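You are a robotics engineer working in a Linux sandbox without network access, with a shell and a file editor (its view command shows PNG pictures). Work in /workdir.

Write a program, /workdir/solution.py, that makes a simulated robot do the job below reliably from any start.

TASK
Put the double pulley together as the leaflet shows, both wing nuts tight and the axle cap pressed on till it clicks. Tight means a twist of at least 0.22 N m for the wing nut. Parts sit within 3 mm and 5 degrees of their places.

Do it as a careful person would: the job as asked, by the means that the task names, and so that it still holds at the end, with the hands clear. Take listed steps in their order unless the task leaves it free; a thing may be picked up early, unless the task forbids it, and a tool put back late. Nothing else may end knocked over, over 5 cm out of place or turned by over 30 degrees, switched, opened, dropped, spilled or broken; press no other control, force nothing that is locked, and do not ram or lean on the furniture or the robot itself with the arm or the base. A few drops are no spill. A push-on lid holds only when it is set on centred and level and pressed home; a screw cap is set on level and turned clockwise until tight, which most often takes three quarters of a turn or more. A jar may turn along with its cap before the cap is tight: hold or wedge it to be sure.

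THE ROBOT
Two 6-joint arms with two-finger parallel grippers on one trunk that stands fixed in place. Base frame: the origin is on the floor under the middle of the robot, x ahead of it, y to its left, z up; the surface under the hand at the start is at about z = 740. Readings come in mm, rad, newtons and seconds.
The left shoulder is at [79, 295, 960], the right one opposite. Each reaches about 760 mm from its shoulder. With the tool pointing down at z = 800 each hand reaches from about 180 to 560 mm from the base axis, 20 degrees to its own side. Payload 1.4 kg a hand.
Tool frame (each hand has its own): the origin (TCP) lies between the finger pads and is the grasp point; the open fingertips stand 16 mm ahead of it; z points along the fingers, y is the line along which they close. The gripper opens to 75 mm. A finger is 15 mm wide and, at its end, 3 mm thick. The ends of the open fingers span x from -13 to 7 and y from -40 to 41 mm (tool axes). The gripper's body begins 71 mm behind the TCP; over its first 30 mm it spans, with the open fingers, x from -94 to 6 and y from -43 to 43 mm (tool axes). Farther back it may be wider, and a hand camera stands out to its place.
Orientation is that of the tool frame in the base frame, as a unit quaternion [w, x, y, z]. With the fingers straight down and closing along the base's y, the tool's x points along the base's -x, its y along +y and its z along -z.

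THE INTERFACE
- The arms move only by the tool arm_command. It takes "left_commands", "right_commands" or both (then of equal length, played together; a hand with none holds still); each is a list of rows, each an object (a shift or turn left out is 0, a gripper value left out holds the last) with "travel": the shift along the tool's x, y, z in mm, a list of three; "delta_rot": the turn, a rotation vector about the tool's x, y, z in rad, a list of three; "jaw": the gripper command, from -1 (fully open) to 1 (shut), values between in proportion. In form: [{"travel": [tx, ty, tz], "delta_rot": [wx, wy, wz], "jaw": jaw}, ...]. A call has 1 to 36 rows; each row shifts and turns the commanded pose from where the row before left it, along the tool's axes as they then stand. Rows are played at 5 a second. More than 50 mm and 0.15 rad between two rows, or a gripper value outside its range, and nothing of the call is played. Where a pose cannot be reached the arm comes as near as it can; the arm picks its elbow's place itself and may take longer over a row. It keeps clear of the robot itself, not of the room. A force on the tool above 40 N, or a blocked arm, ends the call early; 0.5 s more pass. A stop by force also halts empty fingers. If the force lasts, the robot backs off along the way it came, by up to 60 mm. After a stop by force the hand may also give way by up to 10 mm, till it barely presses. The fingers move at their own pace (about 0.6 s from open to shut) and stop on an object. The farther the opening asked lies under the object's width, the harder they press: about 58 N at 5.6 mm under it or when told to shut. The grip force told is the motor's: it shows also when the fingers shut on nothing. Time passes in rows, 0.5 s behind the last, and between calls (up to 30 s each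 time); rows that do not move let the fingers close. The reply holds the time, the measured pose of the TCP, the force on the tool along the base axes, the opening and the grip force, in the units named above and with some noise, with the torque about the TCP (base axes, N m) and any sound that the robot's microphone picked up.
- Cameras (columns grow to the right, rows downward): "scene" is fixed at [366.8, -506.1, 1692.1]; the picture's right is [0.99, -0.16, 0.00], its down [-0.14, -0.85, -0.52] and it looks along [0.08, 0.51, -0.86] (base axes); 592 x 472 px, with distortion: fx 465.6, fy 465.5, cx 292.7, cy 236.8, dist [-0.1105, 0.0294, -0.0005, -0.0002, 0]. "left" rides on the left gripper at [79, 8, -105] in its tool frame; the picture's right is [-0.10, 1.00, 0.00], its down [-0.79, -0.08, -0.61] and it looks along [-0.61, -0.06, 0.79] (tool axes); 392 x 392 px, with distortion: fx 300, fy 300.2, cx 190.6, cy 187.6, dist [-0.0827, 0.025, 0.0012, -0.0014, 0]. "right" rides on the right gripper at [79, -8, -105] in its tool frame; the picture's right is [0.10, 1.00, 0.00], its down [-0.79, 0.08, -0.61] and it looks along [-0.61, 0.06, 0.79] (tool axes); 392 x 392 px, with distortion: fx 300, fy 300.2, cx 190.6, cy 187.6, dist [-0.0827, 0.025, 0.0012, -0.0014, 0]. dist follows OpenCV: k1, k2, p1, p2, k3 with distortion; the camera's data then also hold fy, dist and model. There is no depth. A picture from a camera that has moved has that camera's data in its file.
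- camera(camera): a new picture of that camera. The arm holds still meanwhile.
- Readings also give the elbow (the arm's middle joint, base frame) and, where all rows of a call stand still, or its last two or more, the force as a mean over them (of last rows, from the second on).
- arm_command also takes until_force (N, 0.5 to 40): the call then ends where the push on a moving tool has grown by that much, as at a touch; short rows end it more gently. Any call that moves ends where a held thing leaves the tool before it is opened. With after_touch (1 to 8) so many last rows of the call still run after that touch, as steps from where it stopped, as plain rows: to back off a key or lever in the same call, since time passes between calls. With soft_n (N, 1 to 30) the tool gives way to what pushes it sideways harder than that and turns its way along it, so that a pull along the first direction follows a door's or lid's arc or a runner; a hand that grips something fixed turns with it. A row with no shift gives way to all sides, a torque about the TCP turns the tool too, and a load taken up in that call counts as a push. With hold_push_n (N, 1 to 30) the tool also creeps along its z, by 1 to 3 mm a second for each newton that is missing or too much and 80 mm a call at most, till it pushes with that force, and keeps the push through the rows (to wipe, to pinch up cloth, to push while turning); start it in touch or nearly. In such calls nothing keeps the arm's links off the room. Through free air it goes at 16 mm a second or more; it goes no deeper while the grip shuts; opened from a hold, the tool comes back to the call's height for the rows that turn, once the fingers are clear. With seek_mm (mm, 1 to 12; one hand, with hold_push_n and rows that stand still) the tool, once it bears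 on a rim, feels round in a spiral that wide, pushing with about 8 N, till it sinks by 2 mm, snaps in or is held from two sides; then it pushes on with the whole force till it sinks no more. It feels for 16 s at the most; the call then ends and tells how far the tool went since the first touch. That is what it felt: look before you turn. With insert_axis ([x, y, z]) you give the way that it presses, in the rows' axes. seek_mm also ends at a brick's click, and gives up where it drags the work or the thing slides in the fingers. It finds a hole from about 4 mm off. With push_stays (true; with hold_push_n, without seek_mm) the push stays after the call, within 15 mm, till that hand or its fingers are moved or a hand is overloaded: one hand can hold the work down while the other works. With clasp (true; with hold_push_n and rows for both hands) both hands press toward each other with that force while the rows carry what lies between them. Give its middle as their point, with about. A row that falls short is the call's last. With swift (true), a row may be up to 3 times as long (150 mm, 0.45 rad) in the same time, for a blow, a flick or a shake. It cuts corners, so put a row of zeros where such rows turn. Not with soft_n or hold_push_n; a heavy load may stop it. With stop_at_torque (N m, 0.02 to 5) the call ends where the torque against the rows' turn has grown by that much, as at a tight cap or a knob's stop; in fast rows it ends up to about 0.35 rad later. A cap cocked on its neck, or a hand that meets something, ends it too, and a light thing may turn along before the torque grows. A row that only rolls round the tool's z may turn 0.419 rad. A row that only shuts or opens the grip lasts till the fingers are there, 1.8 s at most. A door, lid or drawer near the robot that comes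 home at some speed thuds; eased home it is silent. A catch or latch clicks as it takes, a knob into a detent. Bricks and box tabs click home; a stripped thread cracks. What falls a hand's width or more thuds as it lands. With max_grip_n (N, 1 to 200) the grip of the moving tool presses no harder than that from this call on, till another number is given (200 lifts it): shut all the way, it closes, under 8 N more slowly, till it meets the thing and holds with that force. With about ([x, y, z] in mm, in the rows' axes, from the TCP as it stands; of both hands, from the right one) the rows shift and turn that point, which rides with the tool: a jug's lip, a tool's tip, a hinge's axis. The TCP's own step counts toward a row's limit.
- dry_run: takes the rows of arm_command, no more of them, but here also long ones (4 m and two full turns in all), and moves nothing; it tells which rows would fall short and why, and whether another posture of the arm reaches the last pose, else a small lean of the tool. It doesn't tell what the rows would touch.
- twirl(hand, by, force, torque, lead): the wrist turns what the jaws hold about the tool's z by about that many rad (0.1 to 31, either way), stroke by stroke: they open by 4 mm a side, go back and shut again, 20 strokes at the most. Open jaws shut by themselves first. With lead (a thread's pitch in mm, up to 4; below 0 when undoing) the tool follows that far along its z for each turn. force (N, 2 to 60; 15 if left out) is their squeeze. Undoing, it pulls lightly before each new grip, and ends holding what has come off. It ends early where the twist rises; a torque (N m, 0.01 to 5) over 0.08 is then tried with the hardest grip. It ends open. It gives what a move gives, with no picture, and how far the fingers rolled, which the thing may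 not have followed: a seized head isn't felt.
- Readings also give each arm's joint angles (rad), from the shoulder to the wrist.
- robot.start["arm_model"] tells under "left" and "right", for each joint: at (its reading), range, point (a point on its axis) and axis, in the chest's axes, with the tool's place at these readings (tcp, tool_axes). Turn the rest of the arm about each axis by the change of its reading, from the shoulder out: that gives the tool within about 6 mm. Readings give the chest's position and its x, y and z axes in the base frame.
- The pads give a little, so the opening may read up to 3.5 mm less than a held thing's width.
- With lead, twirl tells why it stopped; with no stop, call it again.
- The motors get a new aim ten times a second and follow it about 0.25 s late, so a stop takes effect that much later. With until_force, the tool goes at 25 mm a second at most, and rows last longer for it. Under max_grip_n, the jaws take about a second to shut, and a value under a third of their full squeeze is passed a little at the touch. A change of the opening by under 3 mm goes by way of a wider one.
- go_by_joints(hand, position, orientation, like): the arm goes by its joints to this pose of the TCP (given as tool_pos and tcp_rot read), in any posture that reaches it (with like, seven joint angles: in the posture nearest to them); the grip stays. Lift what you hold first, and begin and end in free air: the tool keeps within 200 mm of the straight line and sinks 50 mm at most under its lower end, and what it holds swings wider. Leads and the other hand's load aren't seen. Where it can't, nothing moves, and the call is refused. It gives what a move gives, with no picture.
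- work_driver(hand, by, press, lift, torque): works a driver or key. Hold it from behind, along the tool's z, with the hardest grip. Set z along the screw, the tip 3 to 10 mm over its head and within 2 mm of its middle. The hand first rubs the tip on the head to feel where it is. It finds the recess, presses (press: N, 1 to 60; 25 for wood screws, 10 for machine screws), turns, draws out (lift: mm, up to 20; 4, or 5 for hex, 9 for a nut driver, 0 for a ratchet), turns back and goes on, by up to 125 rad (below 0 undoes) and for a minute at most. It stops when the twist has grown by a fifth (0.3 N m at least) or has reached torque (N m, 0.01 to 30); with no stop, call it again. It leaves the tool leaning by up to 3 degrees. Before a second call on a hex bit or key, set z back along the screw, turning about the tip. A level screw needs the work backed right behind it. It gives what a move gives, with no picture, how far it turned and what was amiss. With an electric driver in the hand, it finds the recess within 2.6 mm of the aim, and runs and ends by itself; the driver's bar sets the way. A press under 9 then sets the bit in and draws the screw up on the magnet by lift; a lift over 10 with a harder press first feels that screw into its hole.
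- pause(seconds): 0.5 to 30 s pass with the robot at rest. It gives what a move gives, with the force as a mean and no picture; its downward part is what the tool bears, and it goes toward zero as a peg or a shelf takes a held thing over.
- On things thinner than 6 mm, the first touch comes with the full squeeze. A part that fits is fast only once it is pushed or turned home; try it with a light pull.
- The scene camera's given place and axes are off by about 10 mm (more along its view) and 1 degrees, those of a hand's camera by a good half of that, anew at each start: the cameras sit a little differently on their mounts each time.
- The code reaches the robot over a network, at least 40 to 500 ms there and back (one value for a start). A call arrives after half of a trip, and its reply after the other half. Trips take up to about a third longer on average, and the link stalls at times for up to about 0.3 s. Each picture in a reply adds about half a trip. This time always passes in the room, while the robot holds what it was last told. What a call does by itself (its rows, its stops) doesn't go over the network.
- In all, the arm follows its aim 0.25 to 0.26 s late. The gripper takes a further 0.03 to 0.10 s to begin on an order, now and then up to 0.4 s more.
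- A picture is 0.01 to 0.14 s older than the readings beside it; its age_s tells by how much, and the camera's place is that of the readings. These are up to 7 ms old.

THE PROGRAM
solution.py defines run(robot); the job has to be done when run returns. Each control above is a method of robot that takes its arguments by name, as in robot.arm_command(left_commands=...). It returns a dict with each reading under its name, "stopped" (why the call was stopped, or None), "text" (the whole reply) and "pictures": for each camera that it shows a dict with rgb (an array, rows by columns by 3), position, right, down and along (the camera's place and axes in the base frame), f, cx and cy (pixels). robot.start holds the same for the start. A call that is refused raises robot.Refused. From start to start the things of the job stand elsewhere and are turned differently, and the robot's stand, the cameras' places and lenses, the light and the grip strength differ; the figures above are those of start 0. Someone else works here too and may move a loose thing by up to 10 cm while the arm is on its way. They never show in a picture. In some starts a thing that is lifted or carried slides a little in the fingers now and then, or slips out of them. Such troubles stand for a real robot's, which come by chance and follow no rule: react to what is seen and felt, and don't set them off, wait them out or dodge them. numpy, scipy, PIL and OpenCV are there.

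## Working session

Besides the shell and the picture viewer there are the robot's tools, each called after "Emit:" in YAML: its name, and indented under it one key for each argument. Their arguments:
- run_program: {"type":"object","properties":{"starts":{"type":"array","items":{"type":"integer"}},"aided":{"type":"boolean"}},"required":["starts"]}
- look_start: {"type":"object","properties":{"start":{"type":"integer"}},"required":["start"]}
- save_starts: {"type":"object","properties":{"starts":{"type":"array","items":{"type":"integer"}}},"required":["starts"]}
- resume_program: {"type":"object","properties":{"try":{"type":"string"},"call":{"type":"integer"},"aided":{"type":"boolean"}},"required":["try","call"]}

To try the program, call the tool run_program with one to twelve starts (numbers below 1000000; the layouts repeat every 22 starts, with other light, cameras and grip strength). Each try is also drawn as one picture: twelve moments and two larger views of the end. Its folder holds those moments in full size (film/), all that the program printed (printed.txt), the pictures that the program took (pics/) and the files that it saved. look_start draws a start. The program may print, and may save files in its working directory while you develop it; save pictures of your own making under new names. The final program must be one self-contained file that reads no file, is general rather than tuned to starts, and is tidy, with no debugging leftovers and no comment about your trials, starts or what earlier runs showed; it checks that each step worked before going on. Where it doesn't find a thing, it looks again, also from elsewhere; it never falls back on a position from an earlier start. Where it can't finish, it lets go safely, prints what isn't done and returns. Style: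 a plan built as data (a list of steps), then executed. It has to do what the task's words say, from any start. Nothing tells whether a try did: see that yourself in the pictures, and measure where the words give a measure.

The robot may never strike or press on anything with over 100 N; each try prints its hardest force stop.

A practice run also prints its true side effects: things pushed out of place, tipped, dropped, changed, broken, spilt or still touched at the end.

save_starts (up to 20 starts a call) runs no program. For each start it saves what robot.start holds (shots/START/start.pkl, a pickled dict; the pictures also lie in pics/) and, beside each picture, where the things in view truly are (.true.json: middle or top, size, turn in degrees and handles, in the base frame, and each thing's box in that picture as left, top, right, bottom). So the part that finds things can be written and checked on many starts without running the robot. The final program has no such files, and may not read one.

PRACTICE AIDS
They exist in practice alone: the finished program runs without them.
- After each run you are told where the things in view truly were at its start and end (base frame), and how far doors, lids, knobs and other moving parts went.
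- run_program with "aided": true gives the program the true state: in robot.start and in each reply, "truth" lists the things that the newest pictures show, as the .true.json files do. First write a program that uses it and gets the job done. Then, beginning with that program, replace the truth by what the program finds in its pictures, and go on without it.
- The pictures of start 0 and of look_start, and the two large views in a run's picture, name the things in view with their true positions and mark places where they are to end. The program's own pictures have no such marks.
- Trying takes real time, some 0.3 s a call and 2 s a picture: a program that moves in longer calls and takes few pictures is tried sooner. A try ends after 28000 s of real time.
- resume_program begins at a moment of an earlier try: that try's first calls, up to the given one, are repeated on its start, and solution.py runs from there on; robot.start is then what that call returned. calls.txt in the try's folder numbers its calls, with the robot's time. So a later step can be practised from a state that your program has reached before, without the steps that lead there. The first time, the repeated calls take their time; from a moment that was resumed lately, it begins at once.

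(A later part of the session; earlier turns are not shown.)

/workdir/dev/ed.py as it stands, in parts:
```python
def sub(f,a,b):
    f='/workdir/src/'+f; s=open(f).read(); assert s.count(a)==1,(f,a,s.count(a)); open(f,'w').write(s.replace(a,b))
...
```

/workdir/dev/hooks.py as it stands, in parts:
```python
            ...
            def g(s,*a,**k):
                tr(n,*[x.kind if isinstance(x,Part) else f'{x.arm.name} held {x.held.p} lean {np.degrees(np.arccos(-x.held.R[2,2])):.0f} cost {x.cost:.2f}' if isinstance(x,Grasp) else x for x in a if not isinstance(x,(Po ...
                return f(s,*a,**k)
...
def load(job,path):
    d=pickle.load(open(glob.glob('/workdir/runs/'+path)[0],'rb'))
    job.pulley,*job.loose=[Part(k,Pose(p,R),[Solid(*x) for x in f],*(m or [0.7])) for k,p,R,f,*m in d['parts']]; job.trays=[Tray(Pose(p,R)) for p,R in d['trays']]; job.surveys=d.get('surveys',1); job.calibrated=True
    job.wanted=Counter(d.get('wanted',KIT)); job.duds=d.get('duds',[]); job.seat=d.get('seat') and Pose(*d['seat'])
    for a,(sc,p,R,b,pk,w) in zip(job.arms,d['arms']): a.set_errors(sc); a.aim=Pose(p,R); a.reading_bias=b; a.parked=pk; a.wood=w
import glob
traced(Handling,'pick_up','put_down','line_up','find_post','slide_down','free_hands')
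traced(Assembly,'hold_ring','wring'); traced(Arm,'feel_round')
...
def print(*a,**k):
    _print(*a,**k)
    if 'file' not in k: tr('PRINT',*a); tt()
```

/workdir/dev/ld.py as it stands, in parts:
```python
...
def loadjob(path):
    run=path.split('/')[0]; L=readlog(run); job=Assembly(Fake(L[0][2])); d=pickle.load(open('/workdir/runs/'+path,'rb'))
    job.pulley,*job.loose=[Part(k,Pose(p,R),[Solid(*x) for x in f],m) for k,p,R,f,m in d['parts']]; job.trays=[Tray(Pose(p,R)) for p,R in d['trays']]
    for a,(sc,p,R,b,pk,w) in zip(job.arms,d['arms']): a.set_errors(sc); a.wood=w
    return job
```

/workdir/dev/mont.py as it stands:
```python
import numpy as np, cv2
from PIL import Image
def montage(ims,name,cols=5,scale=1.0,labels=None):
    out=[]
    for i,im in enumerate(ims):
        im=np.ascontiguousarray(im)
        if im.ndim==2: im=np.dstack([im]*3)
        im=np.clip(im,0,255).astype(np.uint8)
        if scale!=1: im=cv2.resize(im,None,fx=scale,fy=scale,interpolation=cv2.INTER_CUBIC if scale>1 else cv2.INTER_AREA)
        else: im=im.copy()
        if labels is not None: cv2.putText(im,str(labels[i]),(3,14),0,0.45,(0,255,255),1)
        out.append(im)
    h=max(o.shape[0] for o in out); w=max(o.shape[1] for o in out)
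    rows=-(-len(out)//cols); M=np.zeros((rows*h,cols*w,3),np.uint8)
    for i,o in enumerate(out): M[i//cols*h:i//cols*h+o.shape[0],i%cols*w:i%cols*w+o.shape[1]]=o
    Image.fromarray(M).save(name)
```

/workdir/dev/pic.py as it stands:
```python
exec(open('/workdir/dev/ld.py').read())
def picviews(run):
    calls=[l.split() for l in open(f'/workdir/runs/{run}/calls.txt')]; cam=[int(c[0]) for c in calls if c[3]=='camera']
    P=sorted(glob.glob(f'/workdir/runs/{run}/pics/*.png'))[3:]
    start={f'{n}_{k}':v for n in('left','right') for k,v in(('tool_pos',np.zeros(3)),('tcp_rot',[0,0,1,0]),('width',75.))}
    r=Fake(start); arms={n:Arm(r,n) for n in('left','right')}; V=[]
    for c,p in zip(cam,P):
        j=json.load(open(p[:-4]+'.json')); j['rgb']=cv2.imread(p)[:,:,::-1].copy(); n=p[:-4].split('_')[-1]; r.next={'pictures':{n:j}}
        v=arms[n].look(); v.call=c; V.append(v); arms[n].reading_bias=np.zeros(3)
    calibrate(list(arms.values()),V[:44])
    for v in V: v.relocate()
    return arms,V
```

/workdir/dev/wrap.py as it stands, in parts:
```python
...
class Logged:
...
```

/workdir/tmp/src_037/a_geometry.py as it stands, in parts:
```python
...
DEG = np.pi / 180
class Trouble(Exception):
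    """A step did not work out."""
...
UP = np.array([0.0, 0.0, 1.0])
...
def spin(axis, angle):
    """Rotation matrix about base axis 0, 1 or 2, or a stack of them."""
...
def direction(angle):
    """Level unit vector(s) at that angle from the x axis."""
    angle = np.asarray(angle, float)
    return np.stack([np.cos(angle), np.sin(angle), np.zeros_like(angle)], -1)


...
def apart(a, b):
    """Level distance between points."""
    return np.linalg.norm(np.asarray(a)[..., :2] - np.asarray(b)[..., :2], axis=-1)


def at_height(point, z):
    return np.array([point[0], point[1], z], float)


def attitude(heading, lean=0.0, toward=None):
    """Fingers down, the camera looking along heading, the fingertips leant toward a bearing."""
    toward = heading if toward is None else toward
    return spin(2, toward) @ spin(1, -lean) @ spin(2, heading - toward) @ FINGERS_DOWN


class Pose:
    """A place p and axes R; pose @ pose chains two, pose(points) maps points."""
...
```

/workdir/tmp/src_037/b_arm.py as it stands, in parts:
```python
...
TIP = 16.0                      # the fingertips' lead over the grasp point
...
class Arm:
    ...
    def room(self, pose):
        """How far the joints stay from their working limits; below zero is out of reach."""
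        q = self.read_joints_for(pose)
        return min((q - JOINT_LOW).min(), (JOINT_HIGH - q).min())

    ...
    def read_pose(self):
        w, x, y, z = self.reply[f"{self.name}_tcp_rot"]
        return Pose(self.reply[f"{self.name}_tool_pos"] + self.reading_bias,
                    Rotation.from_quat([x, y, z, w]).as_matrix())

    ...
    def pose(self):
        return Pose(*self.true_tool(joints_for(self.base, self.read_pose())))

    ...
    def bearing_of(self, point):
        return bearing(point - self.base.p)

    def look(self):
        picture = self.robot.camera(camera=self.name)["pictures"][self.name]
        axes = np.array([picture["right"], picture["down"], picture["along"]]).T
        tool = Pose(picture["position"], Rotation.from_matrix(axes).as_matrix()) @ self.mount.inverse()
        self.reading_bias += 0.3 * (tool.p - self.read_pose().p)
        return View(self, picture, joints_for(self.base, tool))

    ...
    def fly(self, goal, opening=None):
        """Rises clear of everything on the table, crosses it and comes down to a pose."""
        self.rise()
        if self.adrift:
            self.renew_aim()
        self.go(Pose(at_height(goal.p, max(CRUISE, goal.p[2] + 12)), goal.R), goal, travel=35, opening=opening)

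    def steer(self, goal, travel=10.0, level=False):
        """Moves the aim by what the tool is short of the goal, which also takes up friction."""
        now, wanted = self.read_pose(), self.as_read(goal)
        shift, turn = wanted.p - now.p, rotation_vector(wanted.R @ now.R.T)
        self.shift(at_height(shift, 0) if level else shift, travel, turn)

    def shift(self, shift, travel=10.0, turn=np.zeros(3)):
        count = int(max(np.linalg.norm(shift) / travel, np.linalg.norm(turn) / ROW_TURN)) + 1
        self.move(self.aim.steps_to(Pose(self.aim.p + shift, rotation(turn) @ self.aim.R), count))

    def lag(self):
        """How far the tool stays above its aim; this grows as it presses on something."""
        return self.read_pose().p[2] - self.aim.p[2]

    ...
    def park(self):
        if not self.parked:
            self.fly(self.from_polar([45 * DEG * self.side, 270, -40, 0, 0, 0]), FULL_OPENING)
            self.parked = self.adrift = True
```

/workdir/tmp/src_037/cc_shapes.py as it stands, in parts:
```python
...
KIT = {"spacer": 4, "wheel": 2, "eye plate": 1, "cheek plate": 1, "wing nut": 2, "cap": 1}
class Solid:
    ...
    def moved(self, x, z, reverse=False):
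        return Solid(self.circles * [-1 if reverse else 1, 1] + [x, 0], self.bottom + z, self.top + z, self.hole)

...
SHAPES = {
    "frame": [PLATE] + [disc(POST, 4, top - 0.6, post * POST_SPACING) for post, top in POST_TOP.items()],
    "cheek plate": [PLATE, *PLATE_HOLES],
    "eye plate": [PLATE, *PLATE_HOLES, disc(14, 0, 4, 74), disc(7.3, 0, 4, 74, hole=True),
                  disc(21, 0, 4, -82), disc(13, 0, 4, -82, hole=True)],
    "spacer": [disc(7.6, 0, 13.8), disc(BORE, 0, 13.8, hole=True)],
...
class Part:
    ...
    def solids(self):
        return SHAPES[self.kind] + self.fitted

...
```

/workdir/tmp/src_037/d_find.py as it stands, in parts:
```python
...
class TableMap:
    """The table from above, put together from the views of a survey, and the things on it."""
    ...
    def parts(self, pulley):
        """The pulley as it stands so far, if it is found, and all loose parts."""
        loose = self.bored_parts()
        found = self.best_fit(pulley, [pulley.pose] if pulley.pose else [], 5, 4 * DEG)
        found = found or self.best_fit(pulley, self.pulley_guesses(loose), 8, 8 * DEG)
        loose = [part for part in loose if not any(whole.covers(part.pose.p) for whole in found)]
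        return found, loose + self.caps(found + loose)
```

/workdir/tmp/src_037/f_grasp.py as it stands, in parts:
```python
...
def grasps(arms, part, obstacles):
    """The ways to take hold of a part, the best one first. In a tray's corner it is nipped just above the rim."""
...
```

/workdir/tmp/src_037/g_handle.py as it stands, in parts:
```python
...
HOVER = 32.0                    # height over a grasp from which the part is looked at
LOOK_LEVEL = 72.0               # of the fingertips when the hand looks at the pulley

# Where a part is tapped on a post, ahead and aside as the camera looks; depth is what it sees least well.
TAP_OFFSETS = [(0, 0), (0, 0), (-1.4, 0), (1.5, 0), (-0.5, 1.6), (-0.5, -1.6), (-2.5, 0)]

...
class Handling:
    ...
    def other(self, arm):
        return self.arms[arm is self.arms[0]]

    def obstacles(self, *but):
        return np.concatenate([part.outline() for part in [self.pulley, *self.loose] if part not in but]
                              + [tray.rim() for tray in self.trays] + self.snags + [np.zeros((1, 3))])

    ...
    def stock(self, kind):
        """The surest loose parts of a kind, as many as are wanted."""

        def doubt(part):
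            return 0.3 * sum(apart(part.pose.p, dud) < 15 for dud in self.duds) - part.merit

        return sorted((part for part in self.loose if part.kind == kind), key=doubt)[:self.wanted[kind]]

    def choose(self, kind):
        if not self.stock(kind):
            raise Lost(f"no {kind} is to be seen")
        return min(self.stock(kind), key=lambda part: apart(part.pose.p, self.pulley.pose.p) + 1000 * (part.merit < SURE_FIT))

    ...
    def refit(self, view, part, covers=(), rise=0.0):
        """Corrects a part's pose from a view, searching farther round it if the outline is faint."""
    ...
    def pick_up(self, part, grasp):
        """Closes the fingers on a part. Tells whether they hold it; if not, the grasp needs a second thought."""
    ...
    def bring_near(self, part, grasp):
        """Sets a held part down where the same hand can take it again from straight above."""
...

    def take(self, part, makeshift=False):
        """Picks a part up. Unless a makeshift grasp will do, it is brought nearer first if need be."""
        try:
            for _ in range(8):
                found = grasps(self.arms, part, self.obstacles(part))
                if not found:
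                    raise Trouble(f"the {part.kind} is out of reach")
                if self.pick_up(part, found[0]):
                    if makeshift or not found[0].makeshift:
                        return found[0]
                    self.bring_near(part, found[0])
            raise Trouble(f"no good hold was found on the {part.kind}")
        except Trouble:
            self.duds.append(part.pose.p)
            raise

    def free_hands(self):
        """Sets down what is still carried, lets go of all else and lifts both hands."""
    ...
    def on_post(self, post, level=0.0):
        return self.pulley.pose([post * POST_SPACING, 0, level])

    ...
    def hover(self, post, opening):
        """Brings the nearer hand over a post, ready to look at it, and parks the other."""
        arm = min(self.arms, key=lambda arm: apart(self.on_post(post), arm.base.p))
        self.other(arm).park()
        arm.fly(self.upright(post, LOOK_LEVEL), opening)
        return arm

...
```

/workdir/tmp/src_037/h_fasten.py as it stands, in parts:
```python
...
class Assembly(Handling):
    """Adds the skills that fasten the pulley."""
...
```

```bash
cd /workdir; grep -h "pick_up .* lean" runs/0{23,35,36}_*/trace.txt | sed -E 's/.*pick_up (.*) (left|right) held.*lean ([0-9]+) cost ([0-9.]+)/\4 \3 \1/' | sort -rn | head -32 | tr '\n' ';'; echo; for f in runs/0{23,35,36}_*/trace.txt; do grep -H "pick_up .* lean" $f | awk '$NF>5.5' | cut -c6-110; done; cat dev/x13.py; cat dev/wrap.py; python - <<'EOF'
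exec(open('/workdir/dev/ld.py').read())
# radial distances of the layouts' parts
R=[]
for run in sorted(glob.glob('runs/03[56]_start*')):
    job=loadjob(run[5:]+'/ck_90.pkl')
    for k in KIT:
        for p in job.stock(k): R.append((min(apart(p.pose.p,a.base.p) for a in job.arms),k))
r=np.array([x[0] for x in R]); print(len(r),np.histogram(r,[0,500,560,580,600,620,640,660,680,700])[0]); print([(int(a),k) for a,k in sorted(R)[::-1][:30]])
EOF
```

```text
6.55 11 eye plate;4.78 32 wing nut;4.66 54 wheel;4.49 43 wing nut;4.35 47 wheel;4.07 18 wing nut;3.99 43 spacer;3.99 18 wing nut;3.98 38 spacer;3.90 51 spacer;3.90 51 spacer;3.86 51 spacer;3.80 51 spacer;3.80 38 spacer;3.78 51 spacer;3.72 54 spacer;3.72 51 wing nut;3.72 51 wing nut;3.67 54 spacer;3.53 51 wheel;3.46 51 spacer;3.46 10 cheek plate;3.45 38 wing nut;3.41 47 spacer;3.34 47 wing nut;3.30 32 wing nut;3.29 43 spacer;3.29 25 wing nut;3.27 43 spacer;3.24 43 wing nut;3.19 43 wing nut;3.19 43 wing nut;
036_start79/trace.txt:[189 311s] pick_up eye plate left held [ 0.36 -0.    9.04] lean 11 cost 6.55
def run(robot):
    global ROBOT
    ROBOT=robot=Logged(robot); job=Assembly(robot); load(job,'023_start44/ck_383.pkl')
    try: job.slip_on("spacer",1,22)
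    except Trouble as t: _print(t)


# ---- development wrapper
import pickle, time, os, sys, traceback
np.set_printoptions(precision=2, suppress=True, linewidth=220)
class Logged:
    def __init__(s, robot):
        s.r = robot; s.start = robot.start; s.Refused = robot.Refused; s.n = 0
        s.f = open('log.pkl', 'wb'); pickle.dump(('start', None, robot.start), s.f); s.truth = robot.start.get('truth'); s.time = 0
    def __getattr__(s, name):
        def call(**k):
            r = getattr(s.r, name)(**k); s.n += 1; s.truth = r.get('truth', s.truth); s.time = r.get('time', s.time)
            pickle.dump((name, k, r), s.f); s.f.flush(); return r
        return call
263 [153  46  14  10  11  12   8   8   1]
[(685, 'spacer'), (674, 'wing nut'), (671, 'spacer'), (669, 'spacer'), (667, 'spacer'), (664, 'wing nut'), (663, 'wing nut'), (660, 'spacer'), (660, 'spacer'), (657, 'wheel'), (657, 'spacer'), (656, 'spacer'), (655, 'wheel'), (652, 'spacer'), (651, 'wing nut'), (648, 'spacer'), (648, 'wheel'), (639, 'spacer'), (639, 'wing nut'), (638, 'spacer'), (638, 'spacer'), (638, 'spacer'), (634, 'spacer'), (634, 'cap'), (631, 'spacer'), (627, 'wing nut'), (624, 'spacer'), (623, 'spacer'), (621, 'wheel'), (618, 'spacer')]
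```

```bash
cd /workdir; cat > tmp/e.py <<'EOF'
exec(open('/workdir/dev/ed.py').read())
sub('g_handle.py','''LOOK_LEVEL = 72.0               # of the fingertips when the hand looks at the pulley
''','''LOOK_LEVEL = 72.0               # of the fingertips when the hand looks at the pulley
FAR, POOR_GRASP = 640.0, 5.5    # a part so far from both arms whose best grasp costs so much is raked in
RAKE_LEANS, RAKE_STROKE = np.arange(50, 63, 2) * DEG, 32.0
''')
sub('g_handle.py','''    def obstacles(self, *but):''','''    def nearer_arm(self, place):
        return min(self.arms, key=lambda arm: apart(place, arm.base.p))

    def obstacles(self, *but):''')
sub('g_handle.py','''        arm = min(self.arms, key=lambda arm: apart(self.on_post(post), arm.base.p))
''','''        arm = self.nearer_arm(self.on_post(post))
''')
sub('g_handle.py','''    def take(self, part, makeshift=False):''','''    def rake(self, arm, part):
        """Draws a part nearer with the closed fingertips on its top. With its camera aside the hand reaches farther."""
        outward = arm.bearing_of(part.pose.p)

        def tool(lean):
            tips = part.pose.p + part.solids[0].top * UP + 5 * direction(outward)
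            return Pose(tips, attitude(outward, lean) @ spin(2, np.pi / 2)) @ Pose([3, 0, -TIP])

        leans = [lean for lean in RAKE_LEANS if arm.room(tool(lean)) > 0]
        if not leans:
            raise Trouble(f"the {part.kind} is out of reach")
        lean = leans[:2][-1]
        self.other(arm).park()
        arm.fly(tool(lean) + HOVER * UP, 0)
        self.refit(arm.look(), part)
        for height in (18, 10):
            arm.steer(tool(lean) + height * UP)
        arm.shift(-20 * UP, travel=3)
        start = arm.pose.p
        arm.shift(-RAKE_STROKE * direction(outward), travel=4)
        part.pose += at_height(arm.pose.p - start, 0)
        arm.shift((arm.lag() + HOVER) * UP, travel=6)

    def take(self, part, makeshift=False):''')
sub('g_handle.py','''                found = grasps(self.arms, part, self.obstacles(part))
                if not found:
                    raise Trouble(f"the {part.kind} is out of reach")
                if self.pick_up(part, found[0]):''','''                found, arm = grasps(self.arms, part, self.obstacles(part)), self.nearer_arm(part.pose.p)
                if apart(part.pose.p, arm.base.p) > FAR and (not found or found[0].cost > POOR_GRASP):
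                    self.rake(arm, part)
                elif not found:
                    raise Trouble(f"no hand can get at the {part.kind}")
                elif self.pick_up(part, found[0]):''')
EOF
python tmp/e.py; sed -i "s/traced(Handling,'pick_up',/traced(Handling,'rake','pick_up',/" dev/hooks.py
cat > tmp/a.py <<'EOF'
exec(open('/workdir/dev/pic.py').read())
arms,V=picviews('037_start94'); i=[k for k,v in enumerate(V) if v.call==268][0]
fit=[s.moved(x,z) for k,x,z in(('spacer',-50,4),('spacer',50,4),('wheel',0,4)) for s in SHAPES[k]]+[s.moved(0,18,True) for s in SHAPES['eye plate']]
T=TableMap(V[i:i+44]); found,loose=T.parts(Part('frame',Pose([302,-5,740],spin(2,89*DEG)),fit)); print(found[0].pose.p,found[0].merit,[(p.kind,p.pose.p.round(),round(p.merit,2)) for p in loose])
P=found[0]; P.fitted=P.fitted+[s.moved(-50,22) for s in SHAPES['spacer']]; loose=[p for p in loose if apart(p.pose.p,[482,-408])>10]
pp=lambda p:(p.kind,p.pose.p,p.pose.R,[(x.circles,x.bottom,x.top,x.hole) for x in p.fitted],p.merit)
d=dict(parts=[pp(p) for p in [P]+loose],trays=[(t.pose.p,t.pose.R) for t in T.trays],arms=[(a.scores,np.zeros(3),np.eye(3),np.zeros(3),False,a.wood) for a in arms.values()],wanted={'spacer':1,'wheel':1,'eye plate':0,'cheek plate':1,'wing nut':2,'cap':1},seat=None,duds=[],surveys=2)
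pickle.dump(d,open('/workdir/runs/037_start94/ck_385.pkl','wb'))
job=Assembly(arms['left'].robot); job.arms=list(arms.values()); job.pulley=P; job.loose=loose; job.trays=T.trays; part=job.choose('spacer'); p0=part.pose; u=direction(job.arms[1].bearing_of(p0.p))
for d in (0,-10,-20,-32,-45,-64):
    part.pose=p0+d*u; g=grasps(job.arms,part,job.obstacles(part)); print(d,g and (round(g[0].cost,2),np.degrees(np.arccos(-g[0].held.R[2,2])).round()))
a=job.arms[1]
for d in (0,10,20,30,40,50):
    o=a.bearing_of(p0.p); print(d,[round(np.degrees(l)) for l in RAKE_LEANS if a.room(Pose(p0.p+(d+5)*u+13.8*UP,attitude(o,l)@spin(2,np.pi/2))@Pose([3,0,-TIP]))>0])
EOF
python tmp/a.py
cat > dev/x14.py <<'EOF'
def resume(robot,path):
    global ROBOT
    ROBOT=robot=Logged(robot); job=Assembly(robot); load(job,path)
    for a in job.arms: a.aim=a.read_pose(); a.adrift=True
    return job
def run(robot):
    job=resume(robot,'037_start94/ck_385.pkl'); job.arms[0].parked=True
    try:
        job.take(job.choose('spacer')); job.bring_near(*job.carried) if 0 else None
        job.free_hands()
        cap=job.choose('cap'); job.rake(job.arms[1],cap); job.take(cap,True); job.free_hands()
    except Trouble as t: print(t)
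EOF
dev/mk.sh dev/x14.py
```

```text
[303.02  -5.14 740.  ] 0.5660521798021533 [('cheek plate', array([559., 384., 758.]), np.float64(0.85)), ('wing nut', array([443., -60., 740.]), np.float64(0.74)), ('wheel', array([ 587., -205.,  744.]), np.float64(0.99)), ('spacer', array([ 482., -409.,  740.]), np.float64(0.85)), ('spacer', array([ 750., -210.,  740.]), np.float64(0.81)), ('wing nut', array([361., 213., 740.]), np.float64(0.7)), ('cap', array([ 218., -579.,  740.]), np.float64(0.44)), ('cap', array([597., 368., 744.]), np.float64(0.13)), ('cap', array([ 692., -254.,  740.]), np.float64(0.59))]
0 (np.float64(5.18), np.float64(56.0))
-10 (np.float64(4.14), np.float64(56.0))
-20 (np.float64(3.69), np.float64(54.0))
-32 (np.float64(3.46), np.float64(51.0))
-45 (np.float64(3.3), np.float64(47.0))
-64 (np.float64(3.13), np.float64(43.0))
0 [50, 52, 54, 56, 58, 60, 62]
10 [52, 54, 56, 58, 60, 62]
20 [56, 58, 60, 62]
30 [62]
40 []
50 []
```

```bash
cd /workdir; ls src dev; wc -l src/*.py; diff -r src tmp/src_037; cat dev/x14.py; cat dev/mk.sh
```

```text
dev:
b1.py
b2.py
b3.py
b4.py
b5.py
b6.py
base0.py
c1.py
c2.py
c3.py
c4.py
c5.py
c6.py
cap1.py
cases.py
cov.py
cov2.py
dims.py
dims2.py
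dims3.py
drift.py
e1.py
e2.py
e3.py
e4.py
ed.py
f1.py
f2.py
far.py
far2.py
full.py
g1.py
g2.py
g3.py
g4.py
h1.py
h2.py
h3.py
hooks.py
k1.py
k2.py
lastpic.py
lay.py
ld.py
lint.py
m.py
mk.sh
mont.py
n1.py
n2.py
n3.py
n4.py
n5.py
p1.py
pic.py
pl2.py
pl3.py
plates.py
q1.py
r1.py
reach.py
s1.py
s10.py
s2.py
s3.py
s4.py
s5.py
s6.py
s7.py
s8.py
s9.py
show.sh
sum.py
sync.py
t1.py
t2.py
t3.py
t4.py
t5.py
t6.py
taps.py
txt.py
vis0.py
w1.py
w2.py
w3.py
w4.py
w5.py
w6.py
wr.py
wrap.py
x1.py
x10.py
x11.py
x12.py
x13.py
x14.py
x2.py
x3.py
x4.py
x5.py
x6.py
x7.py
x8.py
x9.py
xbase.py
z1.py
z2.py

src:
a_geometry.py
b_arm.py
c_view.py
cc_shapes.py
d_find.py
e_calibrate.py
f_grasp.py
g_handle.py
h_fasten.py
i_plan.py
  143 src/a_geometry.py
  309 src/b_arm.py
  102 src/c_view.py
  156 src/cc_shapes.py
  218 src/d_find.py
  116 src/e_calibrate.py
  100 src/f_grasp.py
  408 src/g_handle.py
  145 src/h_fasten.py
   59 src/i_plan.py
 1756 total
diff -r src/g_handle.py tmp/src_037/g_handle.py
8,9d7
< FAR, POOR_GRASP = 640.0, 5.5    # a part so far from both arms whose best grasp costs so much is raked in
< RAKE_LEANS, RAKE_STROKE = np.arange(50, 63, 2) * DEG, 32.0
56,58d53
<     def nearer_arm(self, place):
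<         return min(self.arms, key=lambda arm: apart(place, arm.base.p))
< 
199,221d193
<     def rake(self, arm, part):
<         """Draws a part nearer with the closed fingertips on its top. With its camera aside the hand reaches farther."""
<         outward = arm.bearing_of(part.pose.p)
< 
<         def tool(lean):
<             tips = part.pose.p + part.solids[0].top * UP + 5 * direction(outward)
<             return Pose(tips, attitude(outward, lean) @ spin(2, np.pi / 2)) @ Pose([3, 0, -TIP])
< 
<         leans = [lean for lean in RAKE_LEANS if arm.room(tool(lean)) > 0]
<         if not leans:
<             raise Trouble(f"the {part.kind} is out of reach")
<         lean = leans[:2][-1]
<         self.other(arm).park()
<         arm.fly(tool(lean) + HOVER * UP, 0)
<         self.refit(arm.look(), part)
<         for height in (18, 10):
<             arm.steer(tool(lean) + height * UP)
<         arm.shift(-20 * UP, travel=3)
<         start = arm.pose.p
<         arm.shift(-RAKE_STROKE * direction(outward), travel=4)
<         part.pose += at_height(arm.pose.p - start, 0)
<         arm.shift((arm.lag() + HOVER) * UP, travel=6)
< 
226,231c198,201
<                 found, arm = grasps(self.arms, part, self.obstacles(part)), self.nearer_arm(part.pose.p)
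<                 if apart(part.pose.p, arm.base.p) > FAR and (not found or found[0].cost > POOR_GRASP):
<                     self.rake(arm, part)
<                 elif not found:
<                     raise Trouble(f"no hand can get at the {part.kind}")
<                 elif self.pick_up(part, found[0]):
---
>                 found = grasps(self.arms, part, self.obstacles(part))
>                 if not found:
>                     raise Trouble(f"the {part.kind} is out of reach")
>                 if self.pick_up(part, found[0]):
347c317
<         arm = self.nearer_arm(self.on_post(post))
---
>         arm = min(self.arms, key=lambda arm: apart(self.on_post(post), arm.base.p))
def resume(robot,path):
    global ROBOT
    ROBOT=robot=Logged(robot); job=Assembly(robot); load(job,path)
    for a in job.arms: a.aim=a.read_pose(); a.adrift=True
    return job
def run(robot):
    job=resume(robot,'037_start94/ck_385.pkl'); job.arms[0].parked=True
    try:
        job.take(job.choose('spacer')); job.bring_near(*job.carried) if 0 else None
        job.free_hands()
        cap=job.choose('cap'); job.rake(job.arms[1],cap); job.take(cap,True); job.free_hands()
    except Trouble as t: print(t)
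#!/bin/bash
cd /workdir
cat src/*.py dev/wrap.py dev/hooks.py $1 > solution.py; python -m pyflakes solution.py 2>/dev/null | grep -v "imported but unused\|redefinition"; python -m py_compile solution.py
```

```bash
cd /workdir; cat src/g_handle.py
```

```text
# --------------------------------------------------------------------------- handling parts

WORK_SPOT, WORK_HALF = np.array([300.0, 0.0, TABLE]), np.array([58.0, 132.0])
HOVER = 32.0                    # height over a grasp from which the part is looked at
LOOK_LEVEL = 72.0               # of the fingertips when the hand looks at the pulley
FAR, POOR_GRASP = 640.0, 5.5    # a part so far from both arms whose best grasp costs so much is raked in
RAKE_LEANS, RAKE_STROKE = np.arange(50, 63, 2) * DEG, 32.0

# Where a part is tapped on a post, ahead and aside as the camera looks; depth is what it sees least well.
TAP_OFFSETS = [(0, 0), (0, 0), (-1.4, 0), (1.5, 0), (-0.5, 1.6), (-0.5, -1.6), (-2.5, 0)]

# Each hand's views of the table: swing toward the middle, distance from the arm's base,
# height, turn of the camera toward the middle, and lean of the fingers.
SURVEY = [
    (-50, 320, 860, 45, 0), (-30, 440, 900, 85, 0), (-20, 540, 860, 85, 20), (-10, 500, 860, 85, 20),
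    (0, 500, 860, 85, 20), (10, 540, 860, 85, 20), (30, 540, 900, 85, 20), (40, 380, 900, 85, 0),
    (10, 380, 900, 85, 0), (-10, 320, 900, 85, 0), (-20, 220, 900, 0, 0), (-20, 440, 900, 0, 38),
    (-10, 540, 900, 0, 38), (10, 540, 900, 0, 38), (15, 400, 900, 0, 0), (50, 330, 890, 0, 0),
    (40, 260, 900, -45, 0), (30, 380, 860, -85, 0), (20, 540, 860, -85, 20), (-20, 500, 900, -85, 20),
    (0, 320, 900, -85, 0), (-30, 320, 900, -85, 0),
]


def turned(part, pose, degrees):
    """The poses to try for a part; a wing nut may be turned either way by up to so many degrees."""
    turns = range(-degrees, degrees + 1, 12) if part.kind == "wing nut" else [0]
    return [pose @ Pose(np.zeros(3), spin(2, turn * DEG)) for turn in turns]


def best_outline(view, part, guesses, reach, rise=0.0, covers=()):
    turn = 0.0 if part.kind in ("spacer", "wheel", "cap") else 6 * DEG
    return max((fit_outline([view], part.solids, guess, reach, turn, rise, covers) for guess in guesses), key=lambda fit: fit[1])


def in_work_area(points, margin=0.0):
    return (np.abs(points - WORK_SPOT)[..., :2] < WORK_HALF + margin).all(-1)


class Handling:
    """The two arms, what is known of the table, and the skills to shift parts on it."""

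    def __init__(self, robot):
        self.arms = [Arm(robot, name) for name in ("left", "right")]
        self.pulley, self.loose, self.trays = Part("frame"), [], []
        self.wanted = Counter(KIT)          # the parts that are still to be fitted
        self.snags, self.duds = [], []      # where the fingers met something, and where they found nothing
        self.carried = None                 # the part that is being carried, and its grasp
        self.seat = None                    # the place on the frame to which the present step has brought a part
        self.surveys, self.calibrated = 0, False

    def other(self, arm):
        return self.arms[arm is self.arms[0]]

    def nearer_arm(self, place):
        return min(self.arms, key=lambda arm: apart(place, arm.base.p))

    def obstacles(self, *but):
        return np.concatenate([part.outline() for part in [self.pulley, *self.loose] if part not in but]
                              + [tray.rim() for tray in self.trays] + self.snags + [np.zeros((1, 3))])

    def survey(self):
        """Looks over the whole table, each time from somewhat other places, and finds what is on it."""
        views, stagger = [], 5 * np.sin(2.4 * self.surveys)
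        for arm in self.arms:
            self.other(arm).park()
            arm.rise()
            for swing, out, height, turn, lean in SURVEY:
                swing, turn = -arm.side * DEG * np.array([swing + stagger, turn])
                arm.go(Pose(at_height(arm.base.p + out * direction(swing), height), attitude(swing + turn, lean * DEG, swing)),
                       opening=FULL_OPENING)
                views.append(arm.look())
        self.surveys += 1
        if not self.calibrated:
            calibrate(self.arms, views)
            self.calibrated = True
        table = TableMap(views)
        found, self.loose = table.parts(self.pulley)
        self.trays, self.snags = table.trays, []
        if not found:
            raise Lost("the frame is nowhere to be seen")
        self.pulley = found[0]

    def stock(self, kind):
        """The surest loose parts of a kind, as many as are wanted."""

        def doubt(part):
            return 0.3 * sum(apart(part.pose.p, dud) < 15 for dud in self.duds) - part.merit

        return sorted((part for part in self.loose if part.kind == kind), key=doubt)[:self.wanted[kind]]

    def choose(self, kind):
        if not self.stock(kind):
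            raise Lost(f"no {kind} is to be seen")
        return min(self.stock(kind), key=lambda part: apart(part.pose.p, self.pulley.pose.p) + 1000 * (part.merit < SURE_FIT))

    # Picking up and putting down

    def refit(self, view, part, covers=(), rise=0.0):
        """Corrects a part's pose from a view, searching farther round it if the outline is faint."""

        def fit(guesses, reach):
            return best_outline(view, part, guesses, reach, rise, covers)

        def shown(pose):
            return view.shows(replace(part, pose=pose).outline()).mean()

        pose, strength = fit(turned(part, part.pose, 84), 5)
        if strength < SURE_FIT:
            places = [part.pose + [x, y, 0] for x, y in product(range(-14, 15, 7), repeat=2)]
            guesses = [guess for place in places if shown(place) >= 0.8 * shown(part.pose) for guess in turned(part, place, 84)]
            other, better = fit([fit(guesses, 4)[0]], 2)
            if better > strength + 0.05:
                pose, strength = other, better
        if strength < GOOD_FIT:
            raise Lost(f"the {part.kind} is not where it was")
        part.pose = pose

    def refit_pulley(self, view, pulley, covers=()):
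        pulley.pose = pulley.pose.standing(TABLE)
        self.refit(view, pulley, covers, rise=1.5)

    def refit_held(self, view, part, grasp):
        """Sees how far a part has slid or turned between the fingers."""
        grasp.centre()
        part.pose, strength = best_outline(view, part, turned(part, view.tool @ grasp.held, 24), (5, 1), 2.0 * (grasp.tip != 0))
        if strength < GOOD_FIT:
            raise Lost(f"the {part.kind} does not lie well in the fingers")
        grasp.held = view.tool.inverse() @ part.pose

    def pick_up(self, part, grasp):
        """Closes the fingers on a part. Tells whether they hold it; if not, the grasp needs a second thought."""
        arm, planned = grasp.arm, part.pose
        self.other(arm).park()
        arm.fly(grasp.tool_for(planned) + HOVER * UP, grasp.opening)
        self.refit(arm.look(), part)
        if apart(part.pose.p, planned.p) > 10 or abs(wrapped(part.pose.yaw - planned.yaw)) > 15 * DEG:
            return False
        goal = grasp.tool_for(part.pose)
        on_floor = part.pose.p[2] + grasp.tip < TRAY_FLOOR + 2
        for height in (16, 6 - min(grasp.tip, 0)) if on_floor else (16, 7, 2, 0):
            arm.steer(goal + height * UP)
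        if apart(arm.pose.p, goal.p) > 2.5:
            arm.steer(goal, level=True)
        for again in range(3 * on_floor):
            if not again or arm.pose.p[2] > goal.p[2] + 4 - min(grasp.tip, 0):
                arm.touch_down(16)
        short, tips = arm.pose.p[2] - goal.p[2], arm.pose([[0, side * (grasp.opening / 2 + 2), TIP] for side in (-1, 1)])
        if short < 6.5 - min(grasp.tip, 0):
            arm.set_jaws(0)
            if arm.opening < grasp.width - 4:
                raise Lost(f"the fingers did not close on the {part.kind}")
            if arm.opening < grasp.width + 0.3 or part.kind == "wing nut" and grasp.makeshift:
                self.carried, grasp.held = (part, grasp), arm.pose.inverse() @ (part.pose + short * UP * (grasp.tip == 0))
                grasp.centre()
                return True
            arm.set_jaws(max(grasp.opening, arm.opening + RELEASE))
        self.snags.append(tips)
        return False

    def let_go(self, arm):
        held, self.carried = arm.opening, None
        arm.set_jaws(held + RELEASE + 1)
        if arm.opening < held + RELEASE / 3:
            raise Trouble(f"the {arm.name} hand's fingers are hemmed in")
        arm.shift(HOVER * UP, travel=12)

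    def put_down(self, part, grasp, pose):
        arm, goal = grasp.arm, grasp.tool_for(pose)
        arm.fly(goal + 25 * UP)
        arm.steer(goal + (7 - min(grasp.tip, 0)) * UP)
        arm.touch_down(20)
        part.pose = (arm.pose @ grasp.held).standing(pose.p[2])
        arm.shift(4 * UP)
        self.let_go(arm)

    def free_spots(self, part, near, margin):
        """Places on the bare table with room for a part, the one nearest to a place first."""
        spots = np.array([(x, y, TABLE) for x in range(250, 520, 20) for y in range(-420, 421, 20)])
        room = spatial.cKDTree(self.obstacles(part)[:, :2]).query(spots[:, :2])[0]
        taken = [tray.holds(spots) for tray in self.trays] + [in_work_area(spots, margin - 15), room < margin]
        spots = spots[~np.any(taken, 0)]
        return spots[np.argsort(apart(spots, near))]

    def bring_near(self, part, grasp):
        """Sets a held part down where the same hand can take it again from straight above."""
        arm, obstacles = grasp.arm, self.obstacles(part)
        size = apart(part.outline(), part.pose.p).max()
        for margin in (30, 20, 12):
            for spot in self.free_spots(part, arm.base.p + 380 * direction(-0.3 * arm.side), size + margin):
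                ahead = arm.bearing_of(spot) - grasp.tool_for(Pose(spot)).heading
                for turn in (0, 20, -20, 40, -40, 60, -60) if 230 < apart(spot, arm.base.p) < 440 else ():
                    pose = Pose(spot, spin(2, ahead + turn * DEG))
                    if grasp.cost_at(pose, obstacles) < 0.1:
                        return self.put_down(part, grasp, pose)
        raise Trouble(f"there is no room to set the {part.kind} down")

    def rake(self, arm, part):
        """Draws a part nearer with the closed fingertips on its top. With its camera aside the hand reaches farther."""
        outward = arm.bearing_of(part.pose.p)

        def tool(lean):
            tips = part.pose.p + part.solids[0].top * UP + 5 * direction(outward)
            return Pose(tips, attitude(outward, lean) @ spin(2, np.pi / 2)) @ Pose([3, 0, -TIP])

        leans = [lean for lean in RAKE_LEANS if arm.room(tool(lean)) > 0]
        if not leans:
            raise Trouble(f"the {part.kind} is out of reach")
        lean = leans[:2][-1]
        self.other(arm).park()
        arm.fly(tool(lean) + HOVER * UP, 0)
        self.refit(arm.look(), part)
        for height in (18, 10):
            arm.steer(tool(lean) + height * UP)
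        arm.shift(-20 * UP, travel=3)
        start = arm.pose.p
        arm.shift(-RAKE_STROKE * direction(outward), travel=4)
        part.pose += at_height(arm.pose.p - start, 0)
        arm.shift((arm.lag() + HOVER) * UP, travel=6)

    def take(self, part, makeshift=False):
        """Picks a part up. Unless a makeshift grasp will do, it is brought nearer first if need be."""
        try:
            for _ in range(8):
                found, arm = grasps(self.arms, part, self.obstacles(part)), self.nearer_arm(part.pose.p)
                if apart(part.pose.p, arm.base.p) > FAR and (not found or found[0].cost > POOR_GRASP):
                    self.rake(arm, part)
                elif not found:
                    raise Trouble(f"no hand can get at the {part.kind}")
                elif self.pick_up(part, found[0]):
                    if makeshift or not found[0].makeshift:
                        return found[0]
                    self.bring_near(part, found[0])
            raise Trouble(f"no good hold was found on the {part.kind}")
        except Trouble:
            self.duds.append(part.pose.p)
            raise

    def free_hands(self):
        """Sets down what is still carried, lets go of all else and lifts both hands."""
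        for _ in range(3):
            try:
                if self.carried and self.carried[1].arm.opening > 2:
                    self.bring_near(*self.carried)
                self.carried = None
                for arm in self.arms:
                    if not arm.parked:
                        arm.relax()
                        arm.set_jaws(arm.opening + RELEASE)
                        arm.rise()
                return
            except Trouble as trouble:
                print(f"While freeing the hands: {trouble}.")

    # Fitting parts

    def seat_turn(self, part, grasp, post, level):
        """How a held part is best turned against the frame for the hand to set it on a post."""
        spot, outline = np.array([post * POST_SPACING, 0, level + 2]), self.pulley.outline()
        obstacles = np.r_[self.obstacles(part, self.pulley), outline[apart(outline, self.pulley.pose(spot)) > POST + 1]]

        def cost(turn):
            pose = self.pulley.pose @ Pose(spot, spin(2, turn))
            return 3 * grasp.cost_at(pose, obstacles) + 0.3 * abs(grasp.tool_for(pose).R[:, 0] @ self.pulley.pose.R[:, 0])

        return min(np.arange(0, 360, 180 if "plate" in part.kind else 10) * DEG, key=cost)

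    def line_up(self, part, grasp, over, offset):
        """Steers a held part by sight till it hangs just over the posts; over(gap) is the tool's pose for that."""
        arm, blind = grasp.arm, "plate" in part.kind

        def measure():
            view = arm.look()
            self.refit_held(view, part, grasp)
            self.refit_pulley(view, self.pulley, [(part.solids, part.pose)])

        if blind:
            aside = over(0).R[:, 1] * np.sign(over(0).R[0, 1])
            for distance in (82, 70):       # the way back takes up the joints' play
                arm.steer(over(18) + distance * at_height(aside, 0), travel=25)
            measure()
            arm.steer(over(16) + offset, travel=25)
        else:
            arm.steer(over(12) + offset)
            measure()
        arm.steer(over(6) + offset)
        arm.steer(over(2.5) + offset)
        for _ in range(3):
            if not blind:
                measure()
            if apart(arm.pose.p, over(0).p + offset) < 0.8:
                break
            arm.steer(over(2.5) + offset, level=True)

    def find_post(self, part, grasp, seat, top):
        """Taps a held part on a post till it slides on."""
        arm = grasp.arm

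        def over(gap):
            return grasp.tool_for(self.pulley.pose @ Pose(at_height(seat.p, top + gap), seat.R))

        def gap():
            return arm.pose.p[2] - over(0).p[2]

        self.seat = seat
        arm.fly(over(26))
        for ahead, aside in TAP_OFFSETS:
            self.line_up(part, grasp, over, spin(2, over(0).heading) @ [ahead - GRIPS[part.kind].lead, aside, 0])
            arm.shift(-(gap() + 8) * UP, travel=2.5)
            missed_by = gap()
            if missed_by > -3:
                arm.feel_round()
            if gap() <= -3:
                self.carried = None
                if missed_by > -3:          # the frame may have been drawn along
                    arm.steer(over(gap()), travel=4, level=True)
                return
            if grasp.tip == 0:
                sight = grasp.held.p - arm.true_mount.p
                grasp.held.p += sight * missed_by / sight[2]
            arm.shift(20 * UP)
            arm.renew_aim()
        raise Trouble(f"the {part.kind} does not go onto its post")

    def slide_down(self, arm, goal):
        """Lowers a part along its post as far as it goes, and rocks it where it catches."""
        for count in range(6):
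            axes = rotation(2.5 * DEG * direction(2.4 * count) * (count > 0)) @ goal.R
            free, height = arm.lag(), np.inf
            while goal.p[2] + 2.5 < arm.pose.p[2] < height - 2:
                height = arm.pose.p[2]
                arm.steer(Pose(at_height(goal.p, max(height - 9, goal.p[2])), axes), travel=4)
            if arm.pose.p[2] < goal.p[2] + 4:
                return
            arm.shift((arm.lag() - free) * UP)

    def on_post(self, post, level=0.0):
        return self.pulley.pose([post * POST_SPACING, 0, level])

    def upright(self, post, level):
        """The pose of a hand that looks straight ahead, with its fingertips at a level about a post."""
        return Pose(self.on_post(post, level + TIP), attitude(0.0))

    def hover(self, post, opening):
        """Brings the nearer hand over a post, ready to look at it, and parks the other."""
        arm = self.nearer_arm(self.on_post(post))
        self.other(arm).park()
        arm.fly(self.upright(post, LOOK_LEVEL), opening)
        return arm

    def may_be_on(self, kind):
        """Whether an earlier go at the present step took a part to the frame that is no longer lying about."""
        return self.seat is not None and sum(part.merit > SURE_FIT for part in self.stock(kind)) < self.wanted[kind]

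    def sits(self, arm, kind, least):
        """Looks whether a part sits on its seat, and counts it to the pulley if so."""
        solids = [solid.moved(self.seat.p[0], self.seat.p[2], self.seat.R[0, 0] < 0) for solid in SHAPES[kind]]
        view, whole = arm.look(), replace(self.pulley, fitted=self.pulley.fitted + solids)
        try:
            self.refit_pulley(view, whole)
        except Lost:
            return False
        if fit_outline([view], solids, whole.pose, 0.6, covers=[(whole.solids, whole.pose)])[1] < least:
            return False
        self.pulley = whole
        return True

    def slip_on(self, kind, post, level):
        """Slips a part down a post, or a plate down all three, onto what is there already."""
        if not (self.may_be_on(kind) and self.sits(self.hover(post, FULL_OPENING), kind, 0.42)):
            part = self.choose(kind)
            grasp = self.take(part)
            seat = Pose([post * POST_SPACING, 0, level], spin(2, self.seat_turn(part, grasp, post, level)))
            self.find_post(part, grasp, seat, POST_TOP[1 if "plate" in kind else post])
            self.slide_down(grasp.arm, grasp.tool_for(self.pulley.pose @ seat) + 2 * UP)
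            self.let_go(grasp.arm)
            self.loose.remove(part)
            if not self.sits(grasp.arm, kind, GOOD_FIT):
                raise Lost(f"the {kind} does not sit in its place")
        self.wanted[kind] -= 1

    def clear_work_area(self):
        """Shifts aside the parts that lie where the frame is to stand."""
        for kind in KIT:
            for part in self.stock(kind):
                if in_work_area(part.outline()).any():
                    self.bring_near(part, self.take(part, makeshift=True))

    def set_out_frame(self):
        """Stands the frame crosswise between the arms."""
        self.clear_work_area()
        frame = self.pulley
        for _ in range(3):
            obstacles = self.obstacles(frame)
            options = [(grasp, Pose(WORK_SPOT, spin(2, turn * np.pi / 2)))
                       for grasp in grasps(self.arms, frame, obstacles)[:150] for turn in (1, -1)]
            if not options:
                raise Trouble("the frame is out of reach")
            grasp, pose = min(options, key=lambda option: option[0].cost + option[0].cost_at(option[1], obstacles))
            if self.pick_up(frame, grasp):
                break
        else:
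            raise Trouble("no good hold was found on the frame")
        self.put_down(frame, grasp, pose)
        self.refit_pulley(grasp.arm.look(), frame)
        if apart(frame.pose.p, pose.p) > 20 or abs(wrapped(frame.pose.yaw - pose.yaw)) > 20 * DEG:
            raise Trouble("the frame did not come to stand where it should")
```

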